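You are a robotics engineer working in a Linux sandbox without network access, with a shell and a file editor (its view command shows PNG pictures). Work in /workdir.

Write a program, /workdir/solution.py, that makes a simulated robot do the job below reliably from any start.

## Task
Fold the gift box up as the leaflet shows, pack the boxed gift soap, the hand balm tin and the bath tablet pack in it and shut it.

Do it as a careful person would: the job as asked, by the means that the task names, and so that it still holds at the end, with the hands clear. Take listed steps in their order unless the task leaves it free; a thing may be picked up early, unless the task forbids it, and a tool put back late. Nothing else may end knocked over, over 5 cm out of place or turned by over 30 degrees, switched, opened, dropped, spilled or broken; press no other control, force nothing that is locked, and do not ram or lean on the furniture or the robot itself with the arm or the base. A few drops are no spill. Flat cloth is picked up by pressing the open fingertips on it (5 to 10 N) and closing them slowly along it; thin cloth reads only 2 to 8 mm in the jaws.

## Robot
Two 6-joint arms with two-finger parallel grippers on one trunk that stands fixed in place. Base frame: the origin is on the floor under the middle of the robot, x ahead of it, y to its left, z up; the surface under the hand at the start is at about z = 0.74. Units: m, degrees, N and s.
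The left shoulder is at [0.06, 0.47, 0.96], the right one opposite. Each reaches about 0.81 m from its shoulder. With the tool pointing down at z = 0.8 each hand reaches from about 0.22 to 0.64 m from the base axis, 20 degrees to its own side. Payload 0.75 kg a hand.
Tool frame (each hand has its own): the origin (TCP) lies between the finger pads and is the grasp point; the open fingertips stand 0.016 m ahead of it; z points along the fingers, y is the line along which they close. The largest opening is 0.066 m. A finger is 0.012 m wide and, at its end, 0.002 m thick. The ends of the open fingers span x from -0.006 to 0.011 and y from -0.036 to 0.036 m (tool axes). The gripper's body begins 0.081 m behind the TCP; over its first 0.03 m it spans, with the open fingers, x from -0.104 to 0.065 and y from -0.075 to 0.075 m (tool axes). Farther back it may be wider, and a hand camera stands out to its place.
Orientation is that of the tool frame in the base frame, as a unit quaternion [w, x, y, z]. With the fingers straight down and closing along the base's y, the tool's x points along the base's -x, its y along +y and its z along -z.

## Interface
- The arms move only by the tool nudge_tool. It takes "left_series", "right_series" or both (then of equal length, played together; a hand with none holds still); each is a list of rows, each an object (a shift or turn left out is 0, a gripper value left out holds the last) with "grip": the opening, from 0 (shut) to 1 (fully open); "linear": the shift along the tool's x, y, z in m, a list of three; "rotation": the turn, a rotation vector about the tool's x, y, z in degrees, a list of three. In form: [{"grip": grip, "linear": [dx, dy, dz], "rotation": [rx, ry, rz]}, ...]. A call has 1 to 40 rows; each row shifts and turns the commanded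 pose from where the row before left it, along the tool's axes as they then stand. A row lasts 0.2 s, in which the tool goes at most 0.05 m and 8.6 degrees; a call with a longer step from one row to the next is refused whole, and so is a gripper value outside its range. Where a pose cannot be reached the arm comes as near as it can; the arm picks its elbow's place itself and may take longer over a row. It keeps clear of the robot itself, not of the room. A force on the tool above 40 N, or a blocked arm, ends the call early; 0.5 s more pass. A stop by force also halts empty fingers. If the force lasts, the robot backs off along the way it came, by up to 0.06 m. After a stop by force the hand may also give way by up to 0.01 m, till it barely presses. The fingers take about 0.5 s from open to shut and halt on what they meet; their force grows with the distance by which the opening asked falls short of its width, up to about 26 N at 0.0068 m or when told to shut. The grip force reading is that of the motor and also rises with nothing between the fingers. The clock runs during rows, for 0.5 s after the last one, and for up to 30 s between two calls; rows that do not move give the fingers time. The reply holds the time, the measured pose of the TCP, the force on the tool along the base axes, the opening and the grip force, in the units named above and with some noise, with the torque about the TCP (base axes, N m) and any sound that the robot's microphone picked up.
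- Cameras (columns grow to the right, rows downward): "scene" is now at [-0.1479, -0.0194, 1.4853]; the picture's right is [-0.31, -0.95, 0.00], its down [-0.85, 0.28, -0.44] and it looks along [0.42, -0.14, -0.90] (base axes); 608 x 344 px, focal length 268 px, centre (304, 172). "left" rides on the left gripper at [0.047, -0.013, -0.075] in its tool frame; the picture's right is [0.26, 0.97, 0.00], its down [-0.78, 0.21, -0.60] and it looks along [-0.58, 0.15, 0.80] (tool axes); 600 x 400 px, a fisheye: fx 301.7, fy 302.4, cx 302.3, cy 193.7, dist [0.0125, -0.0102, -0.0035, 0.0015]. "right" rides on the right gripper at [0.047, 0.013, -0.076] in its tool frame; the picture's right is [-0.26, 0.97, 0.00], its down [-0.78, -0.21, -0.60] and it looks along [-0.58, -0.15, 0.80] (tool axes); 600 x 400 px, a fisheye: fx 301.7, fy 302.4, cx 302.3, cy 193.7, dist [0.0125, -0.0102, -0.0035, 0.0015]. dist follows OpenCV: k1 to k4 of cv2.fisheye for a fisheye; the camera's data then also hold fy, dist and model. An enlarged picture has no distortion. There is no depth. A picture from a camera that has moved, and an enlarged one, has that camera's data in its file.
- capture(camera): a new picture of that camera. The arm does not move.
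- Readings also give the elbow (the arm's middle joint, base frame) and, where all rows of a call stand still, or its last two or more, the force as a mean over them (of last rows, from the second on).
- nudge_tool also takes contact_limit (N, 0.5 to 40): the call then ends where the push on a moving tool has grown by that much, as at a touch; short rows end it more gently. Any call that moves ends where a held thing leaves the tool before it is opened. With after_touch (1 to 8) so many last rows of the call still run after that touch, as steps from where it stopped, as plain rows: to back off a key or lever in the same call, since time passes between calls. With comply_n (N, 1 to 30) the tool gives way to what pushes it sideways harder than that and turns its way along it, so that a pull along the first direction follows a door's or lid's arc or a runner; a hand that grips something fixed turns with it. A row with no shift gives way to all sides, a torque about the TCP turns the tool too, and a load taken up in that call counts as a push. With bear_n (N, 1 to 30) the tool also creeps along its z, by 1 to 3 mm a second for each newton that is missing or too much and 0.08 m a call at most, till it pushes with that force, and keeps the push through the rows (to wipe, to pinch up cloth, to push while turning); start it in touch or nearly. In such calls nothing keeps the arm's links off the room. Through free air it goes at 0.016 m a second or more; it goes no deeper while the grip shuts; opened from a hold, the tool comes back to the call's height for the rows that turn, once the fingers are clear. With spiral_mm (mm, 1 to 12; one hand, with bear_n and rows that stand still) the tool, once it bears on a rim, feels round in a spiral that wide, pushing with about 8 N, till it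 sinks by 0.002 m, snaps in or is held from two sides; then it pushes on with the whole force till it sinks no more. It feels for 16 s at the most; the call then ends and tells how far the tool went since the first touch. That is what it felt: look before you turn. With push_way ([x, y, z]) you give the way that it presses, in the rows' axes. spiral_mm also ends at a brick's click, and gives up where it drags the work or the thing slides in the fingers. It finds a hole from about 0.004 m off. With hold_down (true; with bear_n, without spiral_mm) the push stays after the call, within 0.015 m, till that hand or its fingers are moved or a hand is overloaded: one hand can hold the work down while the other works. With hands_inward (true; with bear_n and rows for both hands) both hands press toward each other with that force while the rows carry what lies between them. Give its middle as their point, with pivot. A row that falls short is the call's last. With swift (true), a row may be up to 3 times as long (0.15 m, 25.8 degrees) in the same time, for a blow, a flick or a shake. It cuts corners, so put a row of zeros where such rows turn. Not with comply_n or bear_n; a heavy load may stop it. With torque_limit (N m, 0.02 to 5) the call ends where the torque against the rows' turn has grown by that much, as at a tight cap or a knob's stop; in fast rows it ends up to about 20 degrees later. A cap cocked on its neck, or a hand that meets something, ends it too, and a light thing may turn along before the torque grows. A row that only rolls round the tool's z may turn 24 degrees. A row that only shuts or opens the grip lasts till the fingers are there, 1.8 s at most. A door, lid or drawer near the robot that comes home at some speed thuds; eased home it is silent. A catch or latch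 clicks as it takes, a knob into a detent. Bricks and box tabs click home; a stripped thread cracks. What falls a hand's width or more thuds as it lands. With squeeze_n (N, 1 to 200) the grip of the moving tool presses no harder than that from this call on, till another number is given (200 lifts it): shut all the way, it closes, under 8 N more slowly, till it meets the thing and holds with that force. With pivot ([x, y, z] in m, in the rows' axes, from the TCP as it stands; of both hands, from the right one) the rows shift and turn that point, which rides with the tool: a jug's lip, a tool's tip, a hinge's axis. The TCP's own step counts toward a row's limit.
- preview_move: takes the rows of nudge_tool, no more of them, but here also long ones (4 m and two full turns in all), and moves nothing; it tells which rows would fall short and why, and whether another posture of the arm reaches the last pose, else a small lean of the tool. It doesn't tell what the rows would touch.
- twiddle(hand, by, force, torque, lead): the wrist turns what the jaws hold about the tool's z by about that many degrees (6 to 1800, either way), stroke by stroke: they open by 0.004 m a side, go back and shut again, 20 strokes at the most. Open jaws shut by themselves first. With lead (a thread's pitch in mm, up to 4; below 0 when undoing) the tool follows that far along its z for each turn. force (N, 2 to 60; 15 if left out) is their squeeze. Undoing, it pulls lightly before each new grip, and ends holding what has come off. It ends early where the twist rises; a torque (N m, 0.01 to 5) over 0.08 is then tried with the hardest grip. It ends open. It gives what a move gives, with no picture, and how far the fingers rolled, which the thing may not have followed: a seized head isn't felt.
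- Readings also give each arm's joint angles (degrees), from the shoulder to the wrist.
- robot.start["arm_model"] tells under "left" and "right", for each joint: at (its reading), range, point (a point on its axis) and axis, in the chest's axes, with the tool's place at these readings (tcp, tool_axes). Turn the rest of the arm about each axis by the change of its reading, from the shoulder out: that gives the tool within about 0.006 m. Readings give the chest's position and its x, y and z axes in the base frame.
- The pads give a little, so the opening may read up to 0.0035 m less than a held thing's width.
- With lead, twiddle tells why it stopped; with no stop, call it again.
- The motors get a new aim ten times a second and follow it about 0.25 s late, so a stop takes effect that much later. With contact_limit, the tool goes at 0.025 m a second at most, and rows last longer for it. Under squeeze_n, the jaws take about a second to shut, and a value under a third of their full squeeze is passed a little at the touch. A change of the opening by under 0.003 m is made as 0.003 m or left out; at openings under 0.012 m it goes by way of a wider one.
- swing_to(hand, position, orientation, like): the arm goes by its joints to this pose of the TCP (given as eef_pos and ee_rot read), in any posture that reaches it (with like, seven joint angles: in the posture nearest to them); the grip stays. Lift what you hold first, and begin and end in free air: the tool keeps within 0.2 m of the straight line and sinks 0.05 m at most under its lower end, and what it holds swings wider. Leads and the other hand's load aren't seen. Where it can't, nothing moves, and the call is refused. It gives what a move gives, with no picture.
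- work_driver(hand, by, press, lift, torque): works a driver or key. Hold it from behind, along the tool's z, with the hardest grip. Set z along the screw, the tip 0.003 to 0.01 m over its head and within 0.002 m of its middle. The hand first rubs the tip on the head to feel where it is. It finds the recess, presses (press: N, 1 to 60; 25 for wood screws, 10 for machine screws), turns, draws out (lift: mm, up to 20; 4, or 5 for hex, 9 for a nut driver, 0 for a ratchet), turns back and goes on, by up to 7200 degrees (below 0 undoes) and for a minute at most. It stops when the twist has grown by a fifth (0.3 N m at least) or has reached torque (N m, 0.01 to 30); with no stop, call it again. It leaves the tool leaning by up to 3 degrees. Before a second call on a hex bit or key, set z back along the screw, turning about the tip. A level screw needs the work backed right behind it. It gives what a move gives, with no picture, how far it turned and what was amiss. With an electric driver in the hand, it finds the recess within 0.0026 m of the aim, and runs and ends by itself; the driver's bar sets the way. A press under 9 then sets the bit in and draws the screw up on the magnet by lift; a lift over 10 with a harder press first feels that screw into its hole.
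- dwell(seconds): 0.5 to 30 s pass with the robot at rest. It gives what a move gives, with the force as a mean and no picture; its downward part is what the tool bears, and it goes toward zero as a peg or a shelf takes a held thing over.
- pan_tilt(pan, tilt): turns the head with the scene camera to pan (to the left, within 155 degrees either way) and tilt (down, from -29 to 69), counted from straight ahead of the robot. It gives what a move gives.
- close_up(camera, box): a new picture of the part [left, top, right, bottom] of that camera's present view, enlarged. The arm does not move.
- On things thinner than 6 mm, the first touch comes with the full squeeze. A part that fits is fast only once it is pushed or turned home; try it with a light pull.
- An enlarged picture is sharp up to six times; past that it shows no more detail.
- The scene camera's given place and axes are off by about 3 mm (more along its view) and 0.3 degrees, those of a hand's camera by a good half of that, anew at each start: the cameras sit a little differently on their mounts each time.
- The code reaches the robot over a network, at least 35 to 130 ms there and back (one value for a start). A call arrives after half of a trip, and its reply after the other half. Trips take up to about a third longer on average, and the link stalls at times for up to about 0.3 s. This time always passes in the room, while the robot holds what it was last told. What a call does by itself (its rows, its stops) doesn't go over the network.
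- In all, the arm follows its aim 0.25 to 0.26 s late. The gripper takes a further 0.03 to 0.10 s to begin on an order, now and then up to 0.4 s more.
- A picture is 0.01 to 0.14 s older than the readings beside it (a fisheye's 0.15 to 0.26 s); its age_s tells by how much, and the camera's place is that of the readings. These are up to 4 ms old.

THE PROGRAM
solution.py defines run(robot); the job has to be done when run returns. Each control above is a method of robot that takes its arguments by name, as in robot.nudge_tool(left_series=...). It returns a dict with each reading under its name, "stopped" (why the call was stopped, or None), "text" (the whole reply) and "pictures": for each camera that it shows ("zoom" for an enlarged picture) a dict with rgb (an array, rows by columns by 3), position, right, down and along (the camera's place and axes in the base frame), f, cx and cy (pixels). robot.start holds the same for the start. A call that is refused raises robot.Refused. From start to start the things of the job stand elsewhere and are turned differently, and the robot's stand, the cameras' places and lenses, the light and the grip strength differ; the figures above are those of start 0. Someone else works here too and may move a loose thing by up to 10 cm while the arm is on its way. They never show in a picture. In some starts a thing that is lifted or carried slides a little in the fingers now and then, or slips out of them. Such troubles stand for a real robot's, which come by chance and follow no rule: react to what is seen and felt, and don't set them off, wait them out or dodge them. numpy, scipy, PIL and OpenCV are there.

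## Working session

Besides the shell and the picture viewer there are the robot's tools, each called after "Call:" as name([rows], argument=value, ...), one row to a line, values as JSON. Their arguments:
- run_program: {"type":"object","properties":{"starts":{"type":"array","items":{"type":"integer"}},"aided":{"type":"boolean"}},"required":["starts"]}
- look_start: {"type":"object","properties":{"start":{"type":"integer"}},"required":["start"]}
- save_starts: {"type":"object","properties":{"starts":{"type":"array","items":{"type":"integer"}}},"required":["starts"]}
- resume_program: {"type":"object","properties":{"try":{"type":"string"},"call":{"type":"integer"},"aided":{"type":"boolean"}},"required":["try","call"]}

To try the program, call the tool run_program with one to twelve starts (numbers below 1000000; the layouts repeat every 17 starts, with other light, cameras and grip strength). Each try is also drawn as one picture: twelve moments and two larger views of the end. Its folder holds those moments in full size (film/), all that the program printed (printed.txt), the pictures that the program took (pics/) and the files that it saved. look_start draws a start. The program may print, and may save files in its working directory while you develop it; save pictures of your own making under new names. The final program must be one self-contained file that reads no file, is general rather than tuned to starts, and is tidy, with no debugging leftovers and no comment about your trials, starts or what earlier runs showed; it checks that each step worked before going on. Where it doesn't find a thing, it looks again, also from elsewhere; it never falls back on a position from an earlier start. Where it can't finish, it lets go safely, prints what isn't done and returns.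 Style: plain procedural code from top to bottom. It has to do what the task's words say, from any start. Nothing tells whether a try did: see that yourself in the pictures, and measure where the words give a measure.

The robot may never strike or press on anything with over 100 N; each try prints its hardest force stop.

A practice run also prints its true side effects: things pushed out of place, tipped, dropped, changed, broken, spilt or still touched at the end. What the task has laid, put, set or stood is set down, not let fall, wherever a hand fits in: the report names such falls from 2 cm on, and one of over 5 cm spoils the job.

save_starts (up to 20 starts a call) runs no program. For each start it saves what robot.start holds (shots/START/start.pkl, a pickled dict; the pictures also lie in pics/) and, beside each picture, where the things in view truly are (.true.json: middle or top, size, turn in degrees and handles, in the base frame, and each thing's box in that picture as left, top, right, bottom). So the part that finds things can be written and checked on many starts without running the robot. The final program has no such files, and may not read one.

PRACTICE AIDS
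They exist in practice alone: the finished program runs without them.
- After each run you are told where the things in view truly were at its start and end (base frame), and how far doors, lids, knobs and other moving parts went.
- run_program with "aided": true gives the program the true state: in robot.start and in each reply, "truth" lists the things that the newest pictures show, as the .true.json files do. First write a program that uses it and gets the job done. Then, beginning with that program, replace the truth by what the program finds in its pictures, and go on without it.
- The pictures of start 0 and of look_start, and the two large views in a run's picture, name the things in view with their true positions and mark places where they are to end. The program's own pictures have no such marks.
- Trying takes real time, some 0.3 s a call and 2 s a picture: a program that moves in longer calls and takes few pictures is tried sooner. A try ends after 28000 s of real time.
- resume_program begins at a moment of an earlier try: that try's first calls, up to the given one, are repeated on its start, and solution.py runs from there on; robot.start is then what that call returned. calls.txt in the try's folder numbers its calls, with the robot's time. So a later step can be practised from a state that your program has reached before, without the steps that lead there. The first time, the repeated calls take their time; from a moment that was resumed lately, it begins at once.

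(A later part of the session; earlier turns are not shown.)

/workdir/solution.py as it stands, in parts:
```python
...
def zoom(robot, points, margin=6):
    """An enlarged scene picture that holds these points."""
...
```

View /workdir/tmp/regrip.png

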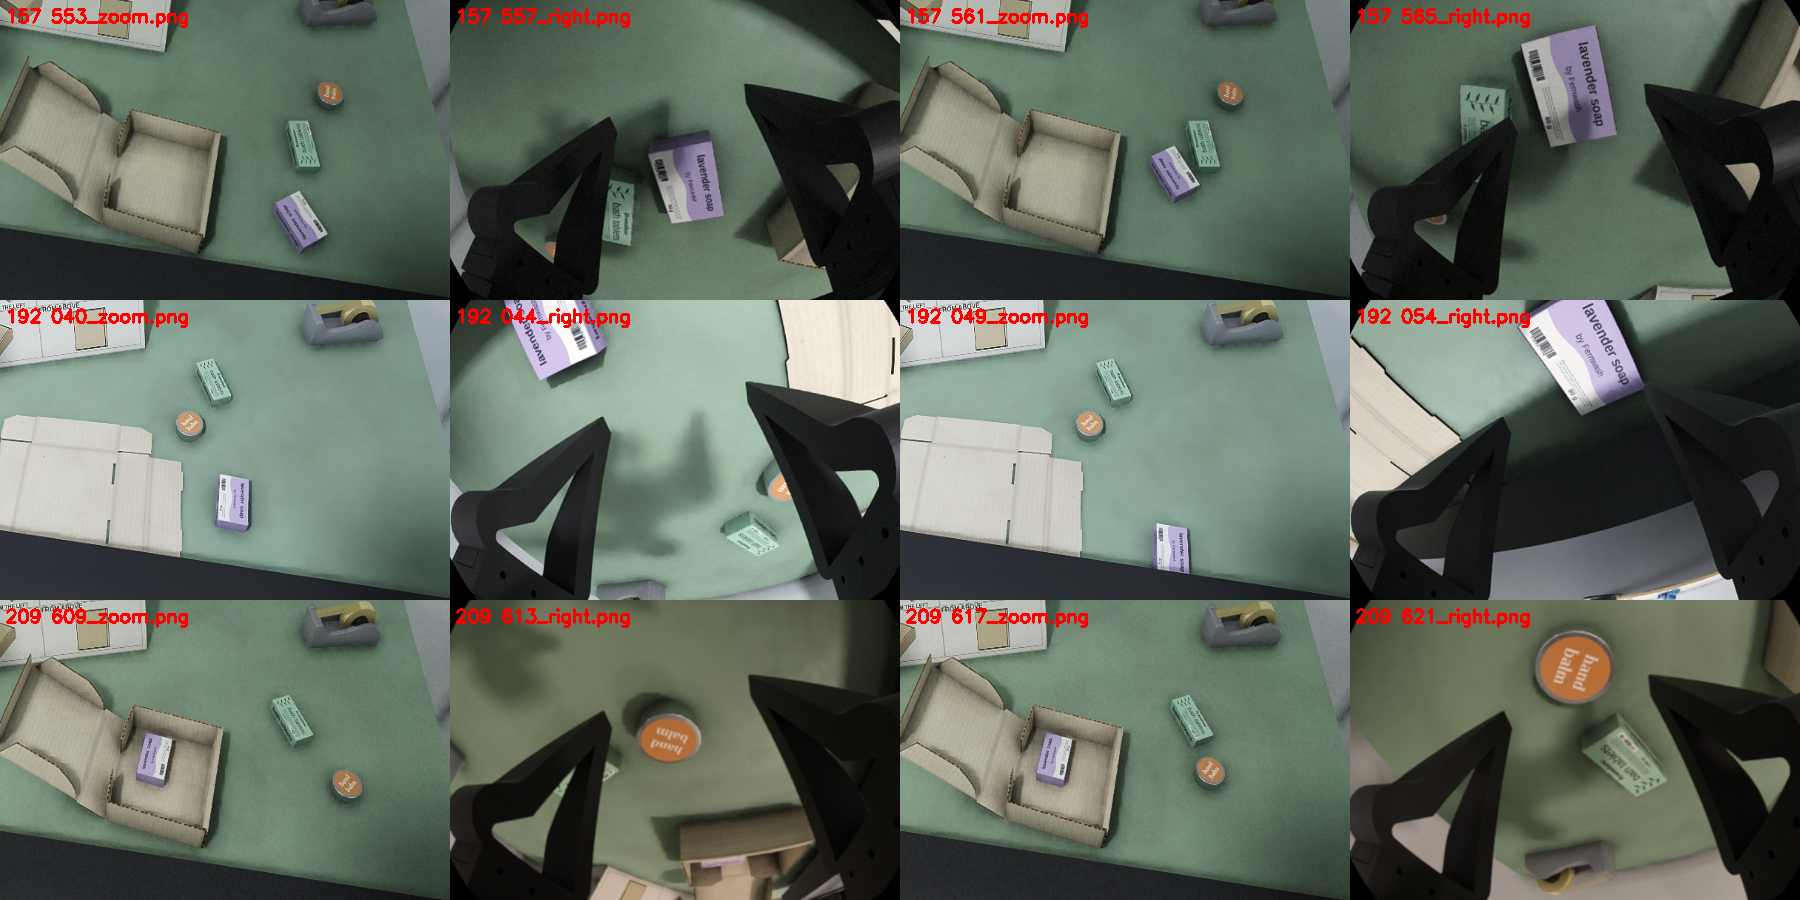

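View /workdir/tmp/packed.png

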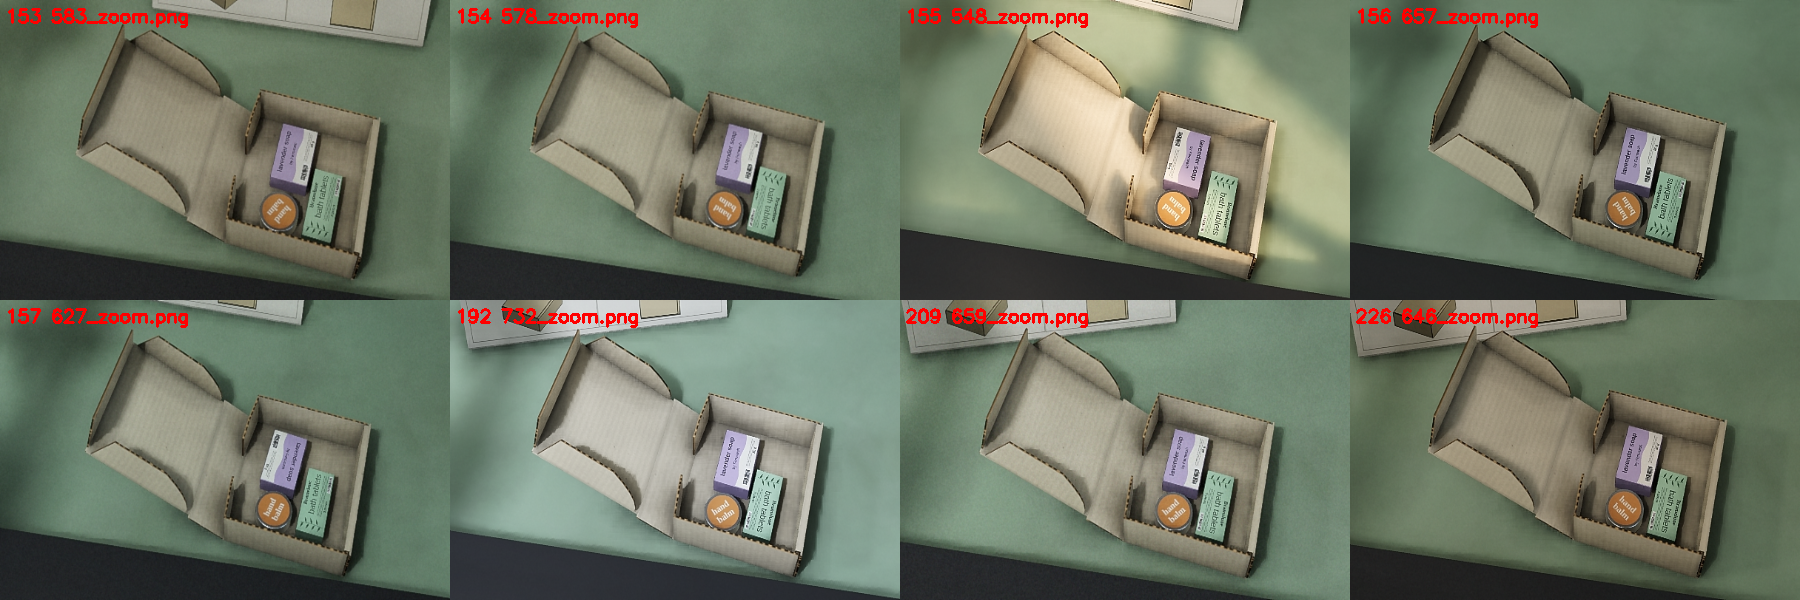

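```bash
cd /workdir && cat > tmp/seq.py <<'E'
import glob,cv2,numpy as np,os
for run,a,b in (('156',85,600),('192',125,665)):
    fs=[f for f in sorted(glob.glob('runs/087_start%s/pics/*zoom.png'%run)) if a<=int(os.path.basename(f)[:3])<=b]
    print(run,len(fs))
    t=[]
    for f in fs:
        i=cv2.resize(cv2.imread(f),(240,150),interpolation=cv2.INTER_AREA); cv2.putText(i,os.path.basename(f)[:3],(3,16),0,.5,(0,0,255),2); t.append(i)
    while len(t)%8: t.append(0*t[0])
    cv2.imwrite('tmp/seq%s.png'%run,np.vstack([np.hstack(t[k:k+8]) for k in range(0,len(t),8)]))
E
python3 tmp/seq.py; md5sum solution.py runs/087_start192/solution.py
```

```text
156 74
192 85
1a185442a5dee9abff90e6409fac2768  solution.py
1a185442a5dee9abff90e6409fac2768  runs/087_start192/solution.py
```

View /workdir/tmp/seq156.png

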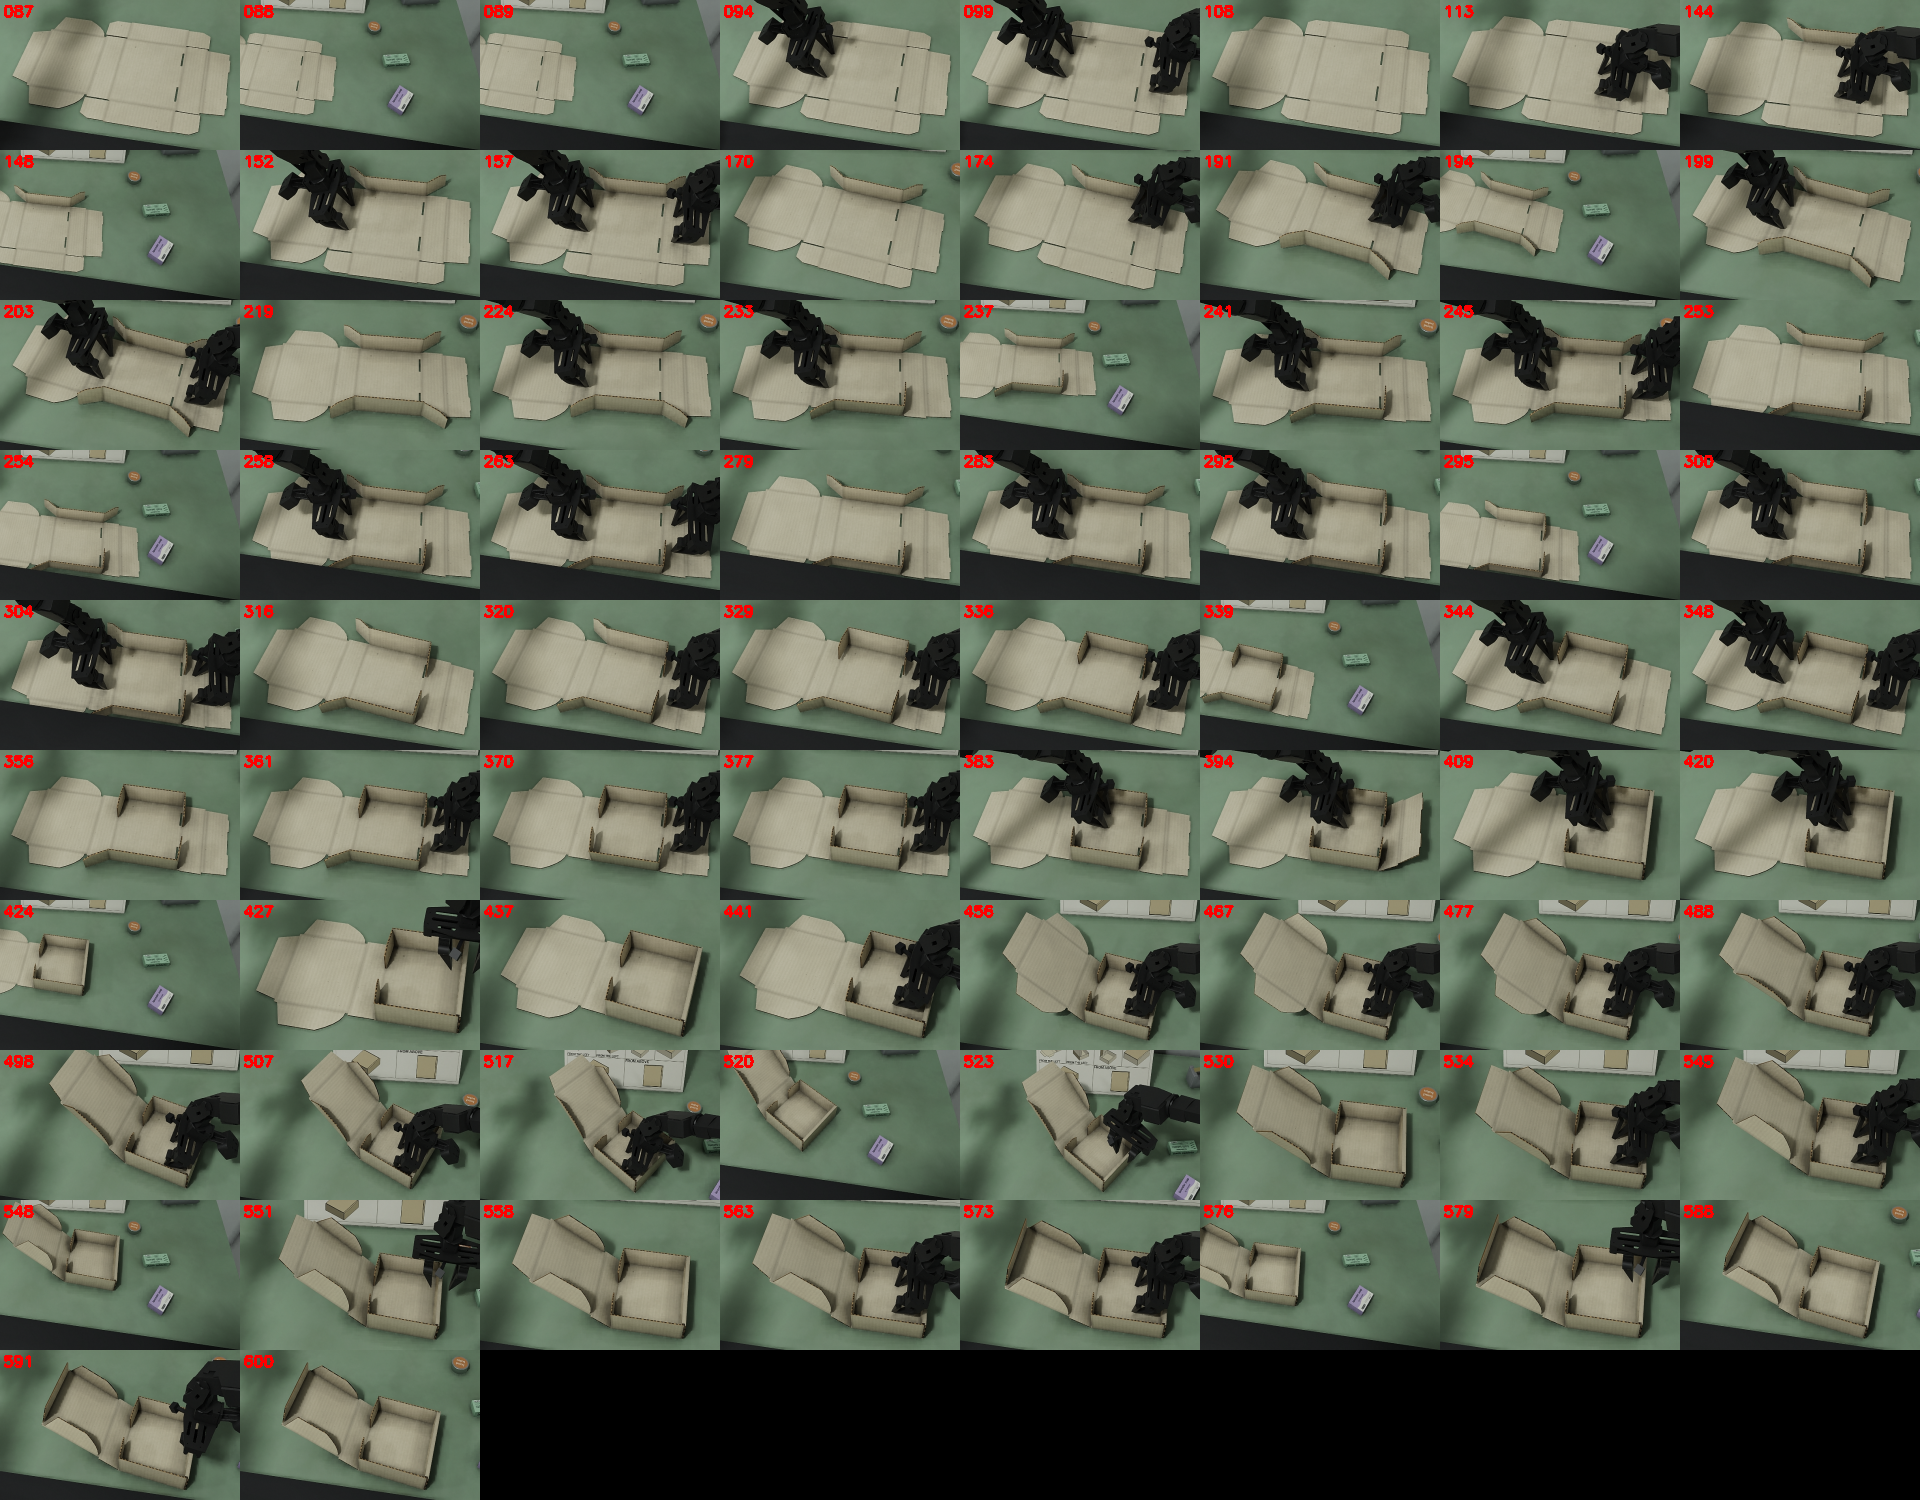

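View /workdir/tmp/seq192.png

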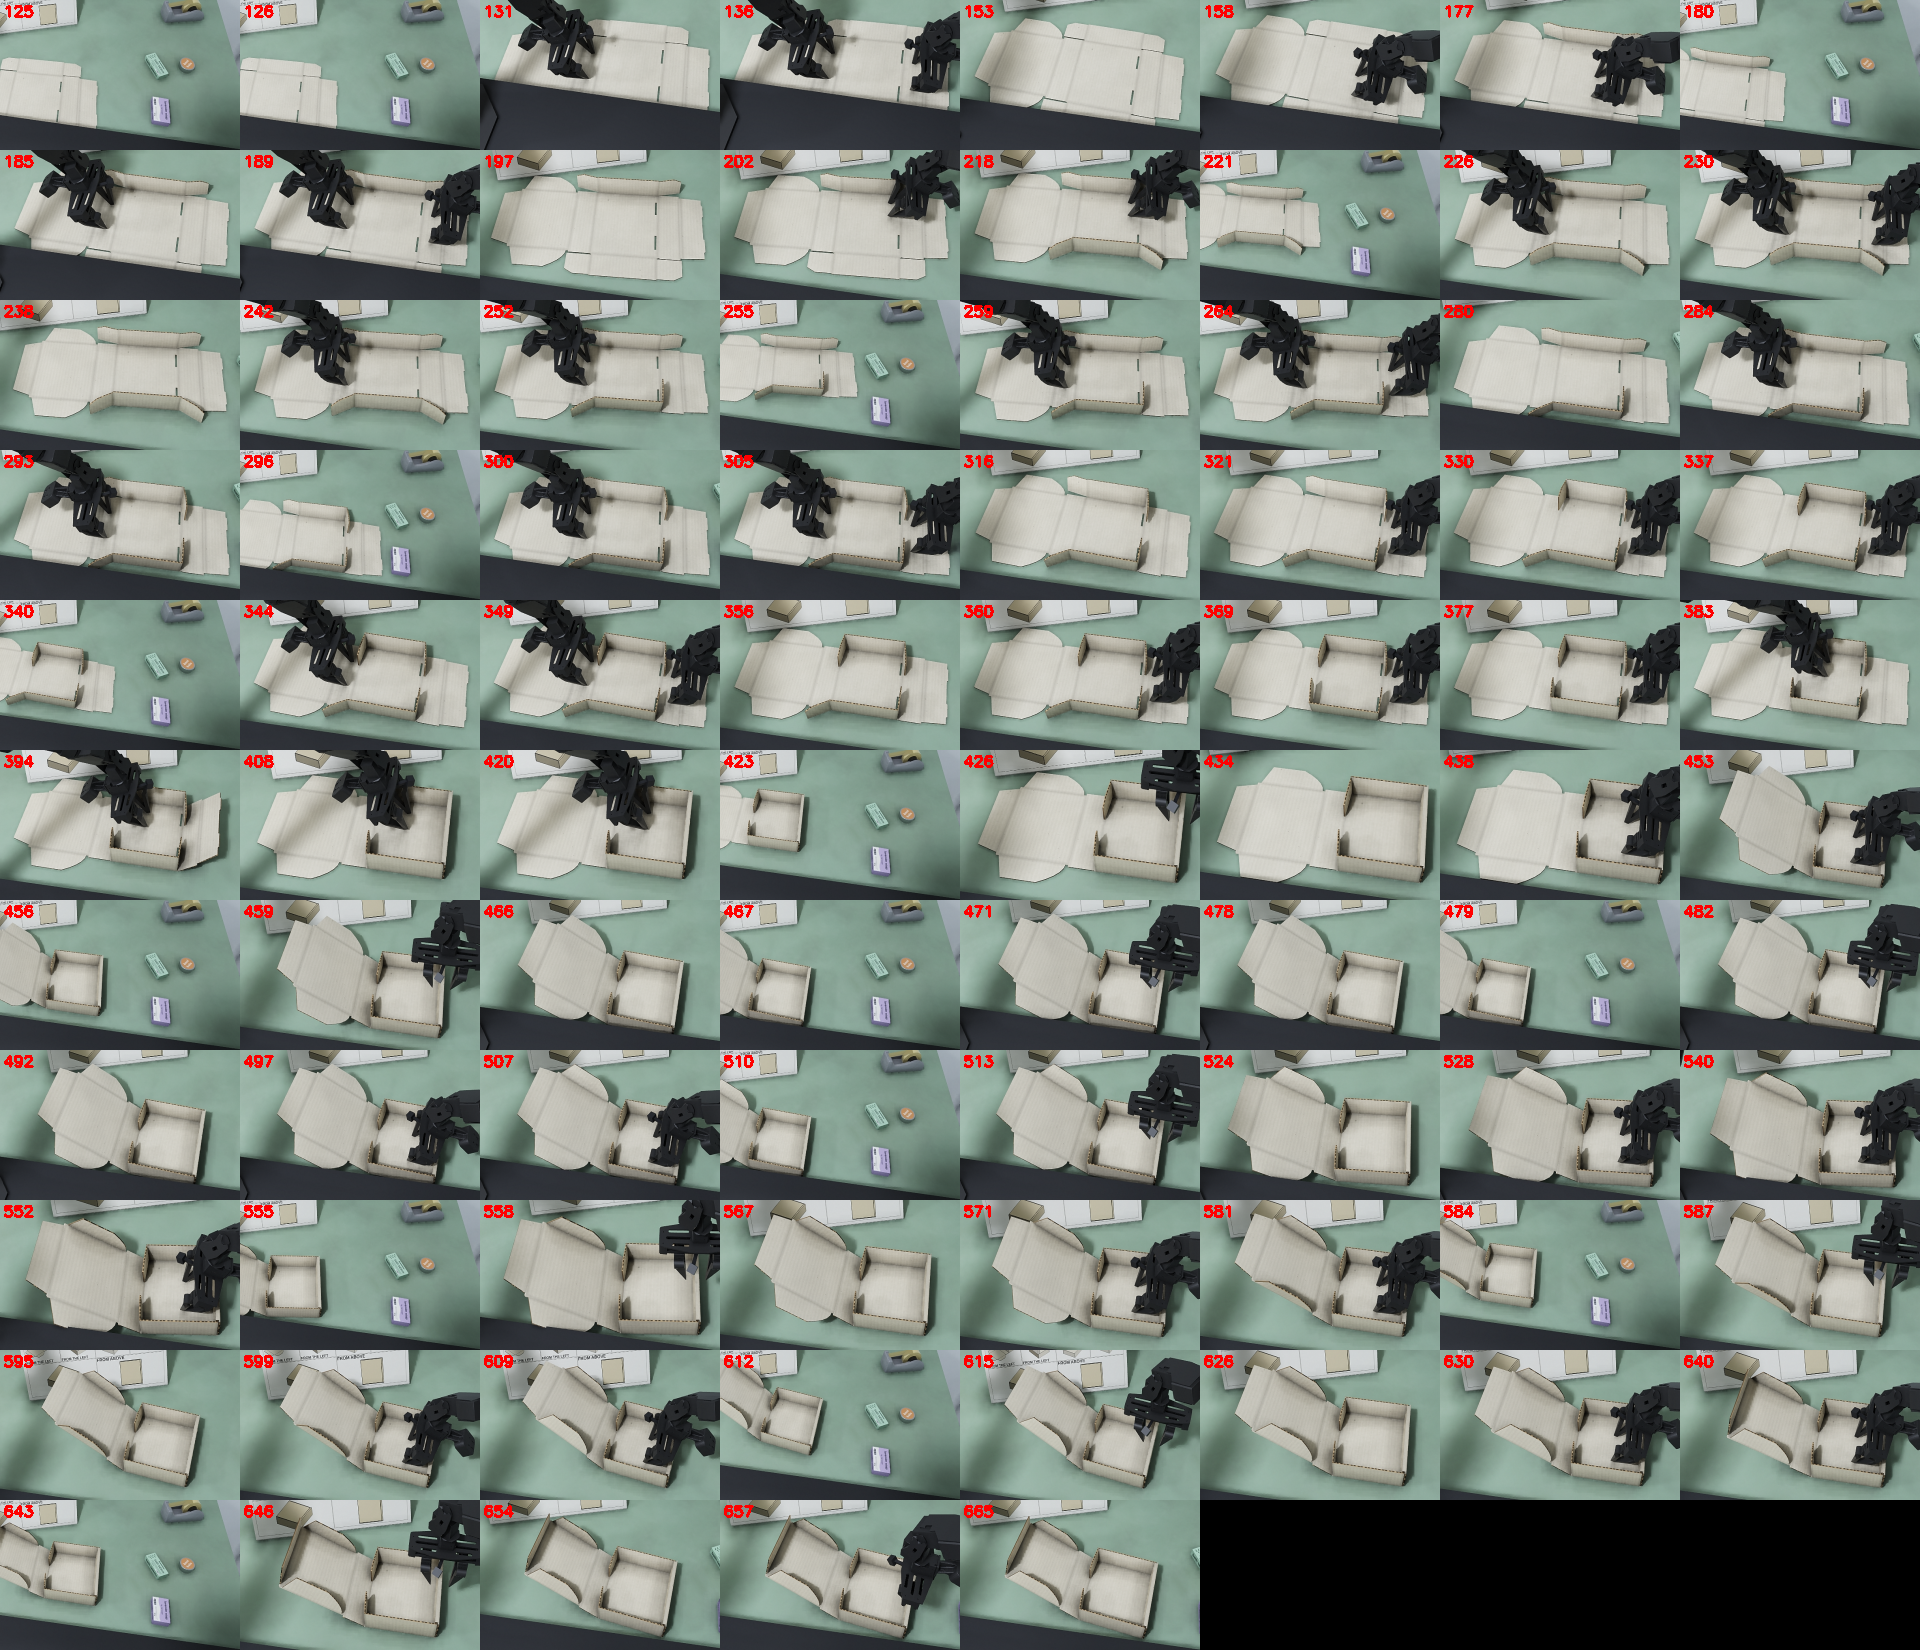

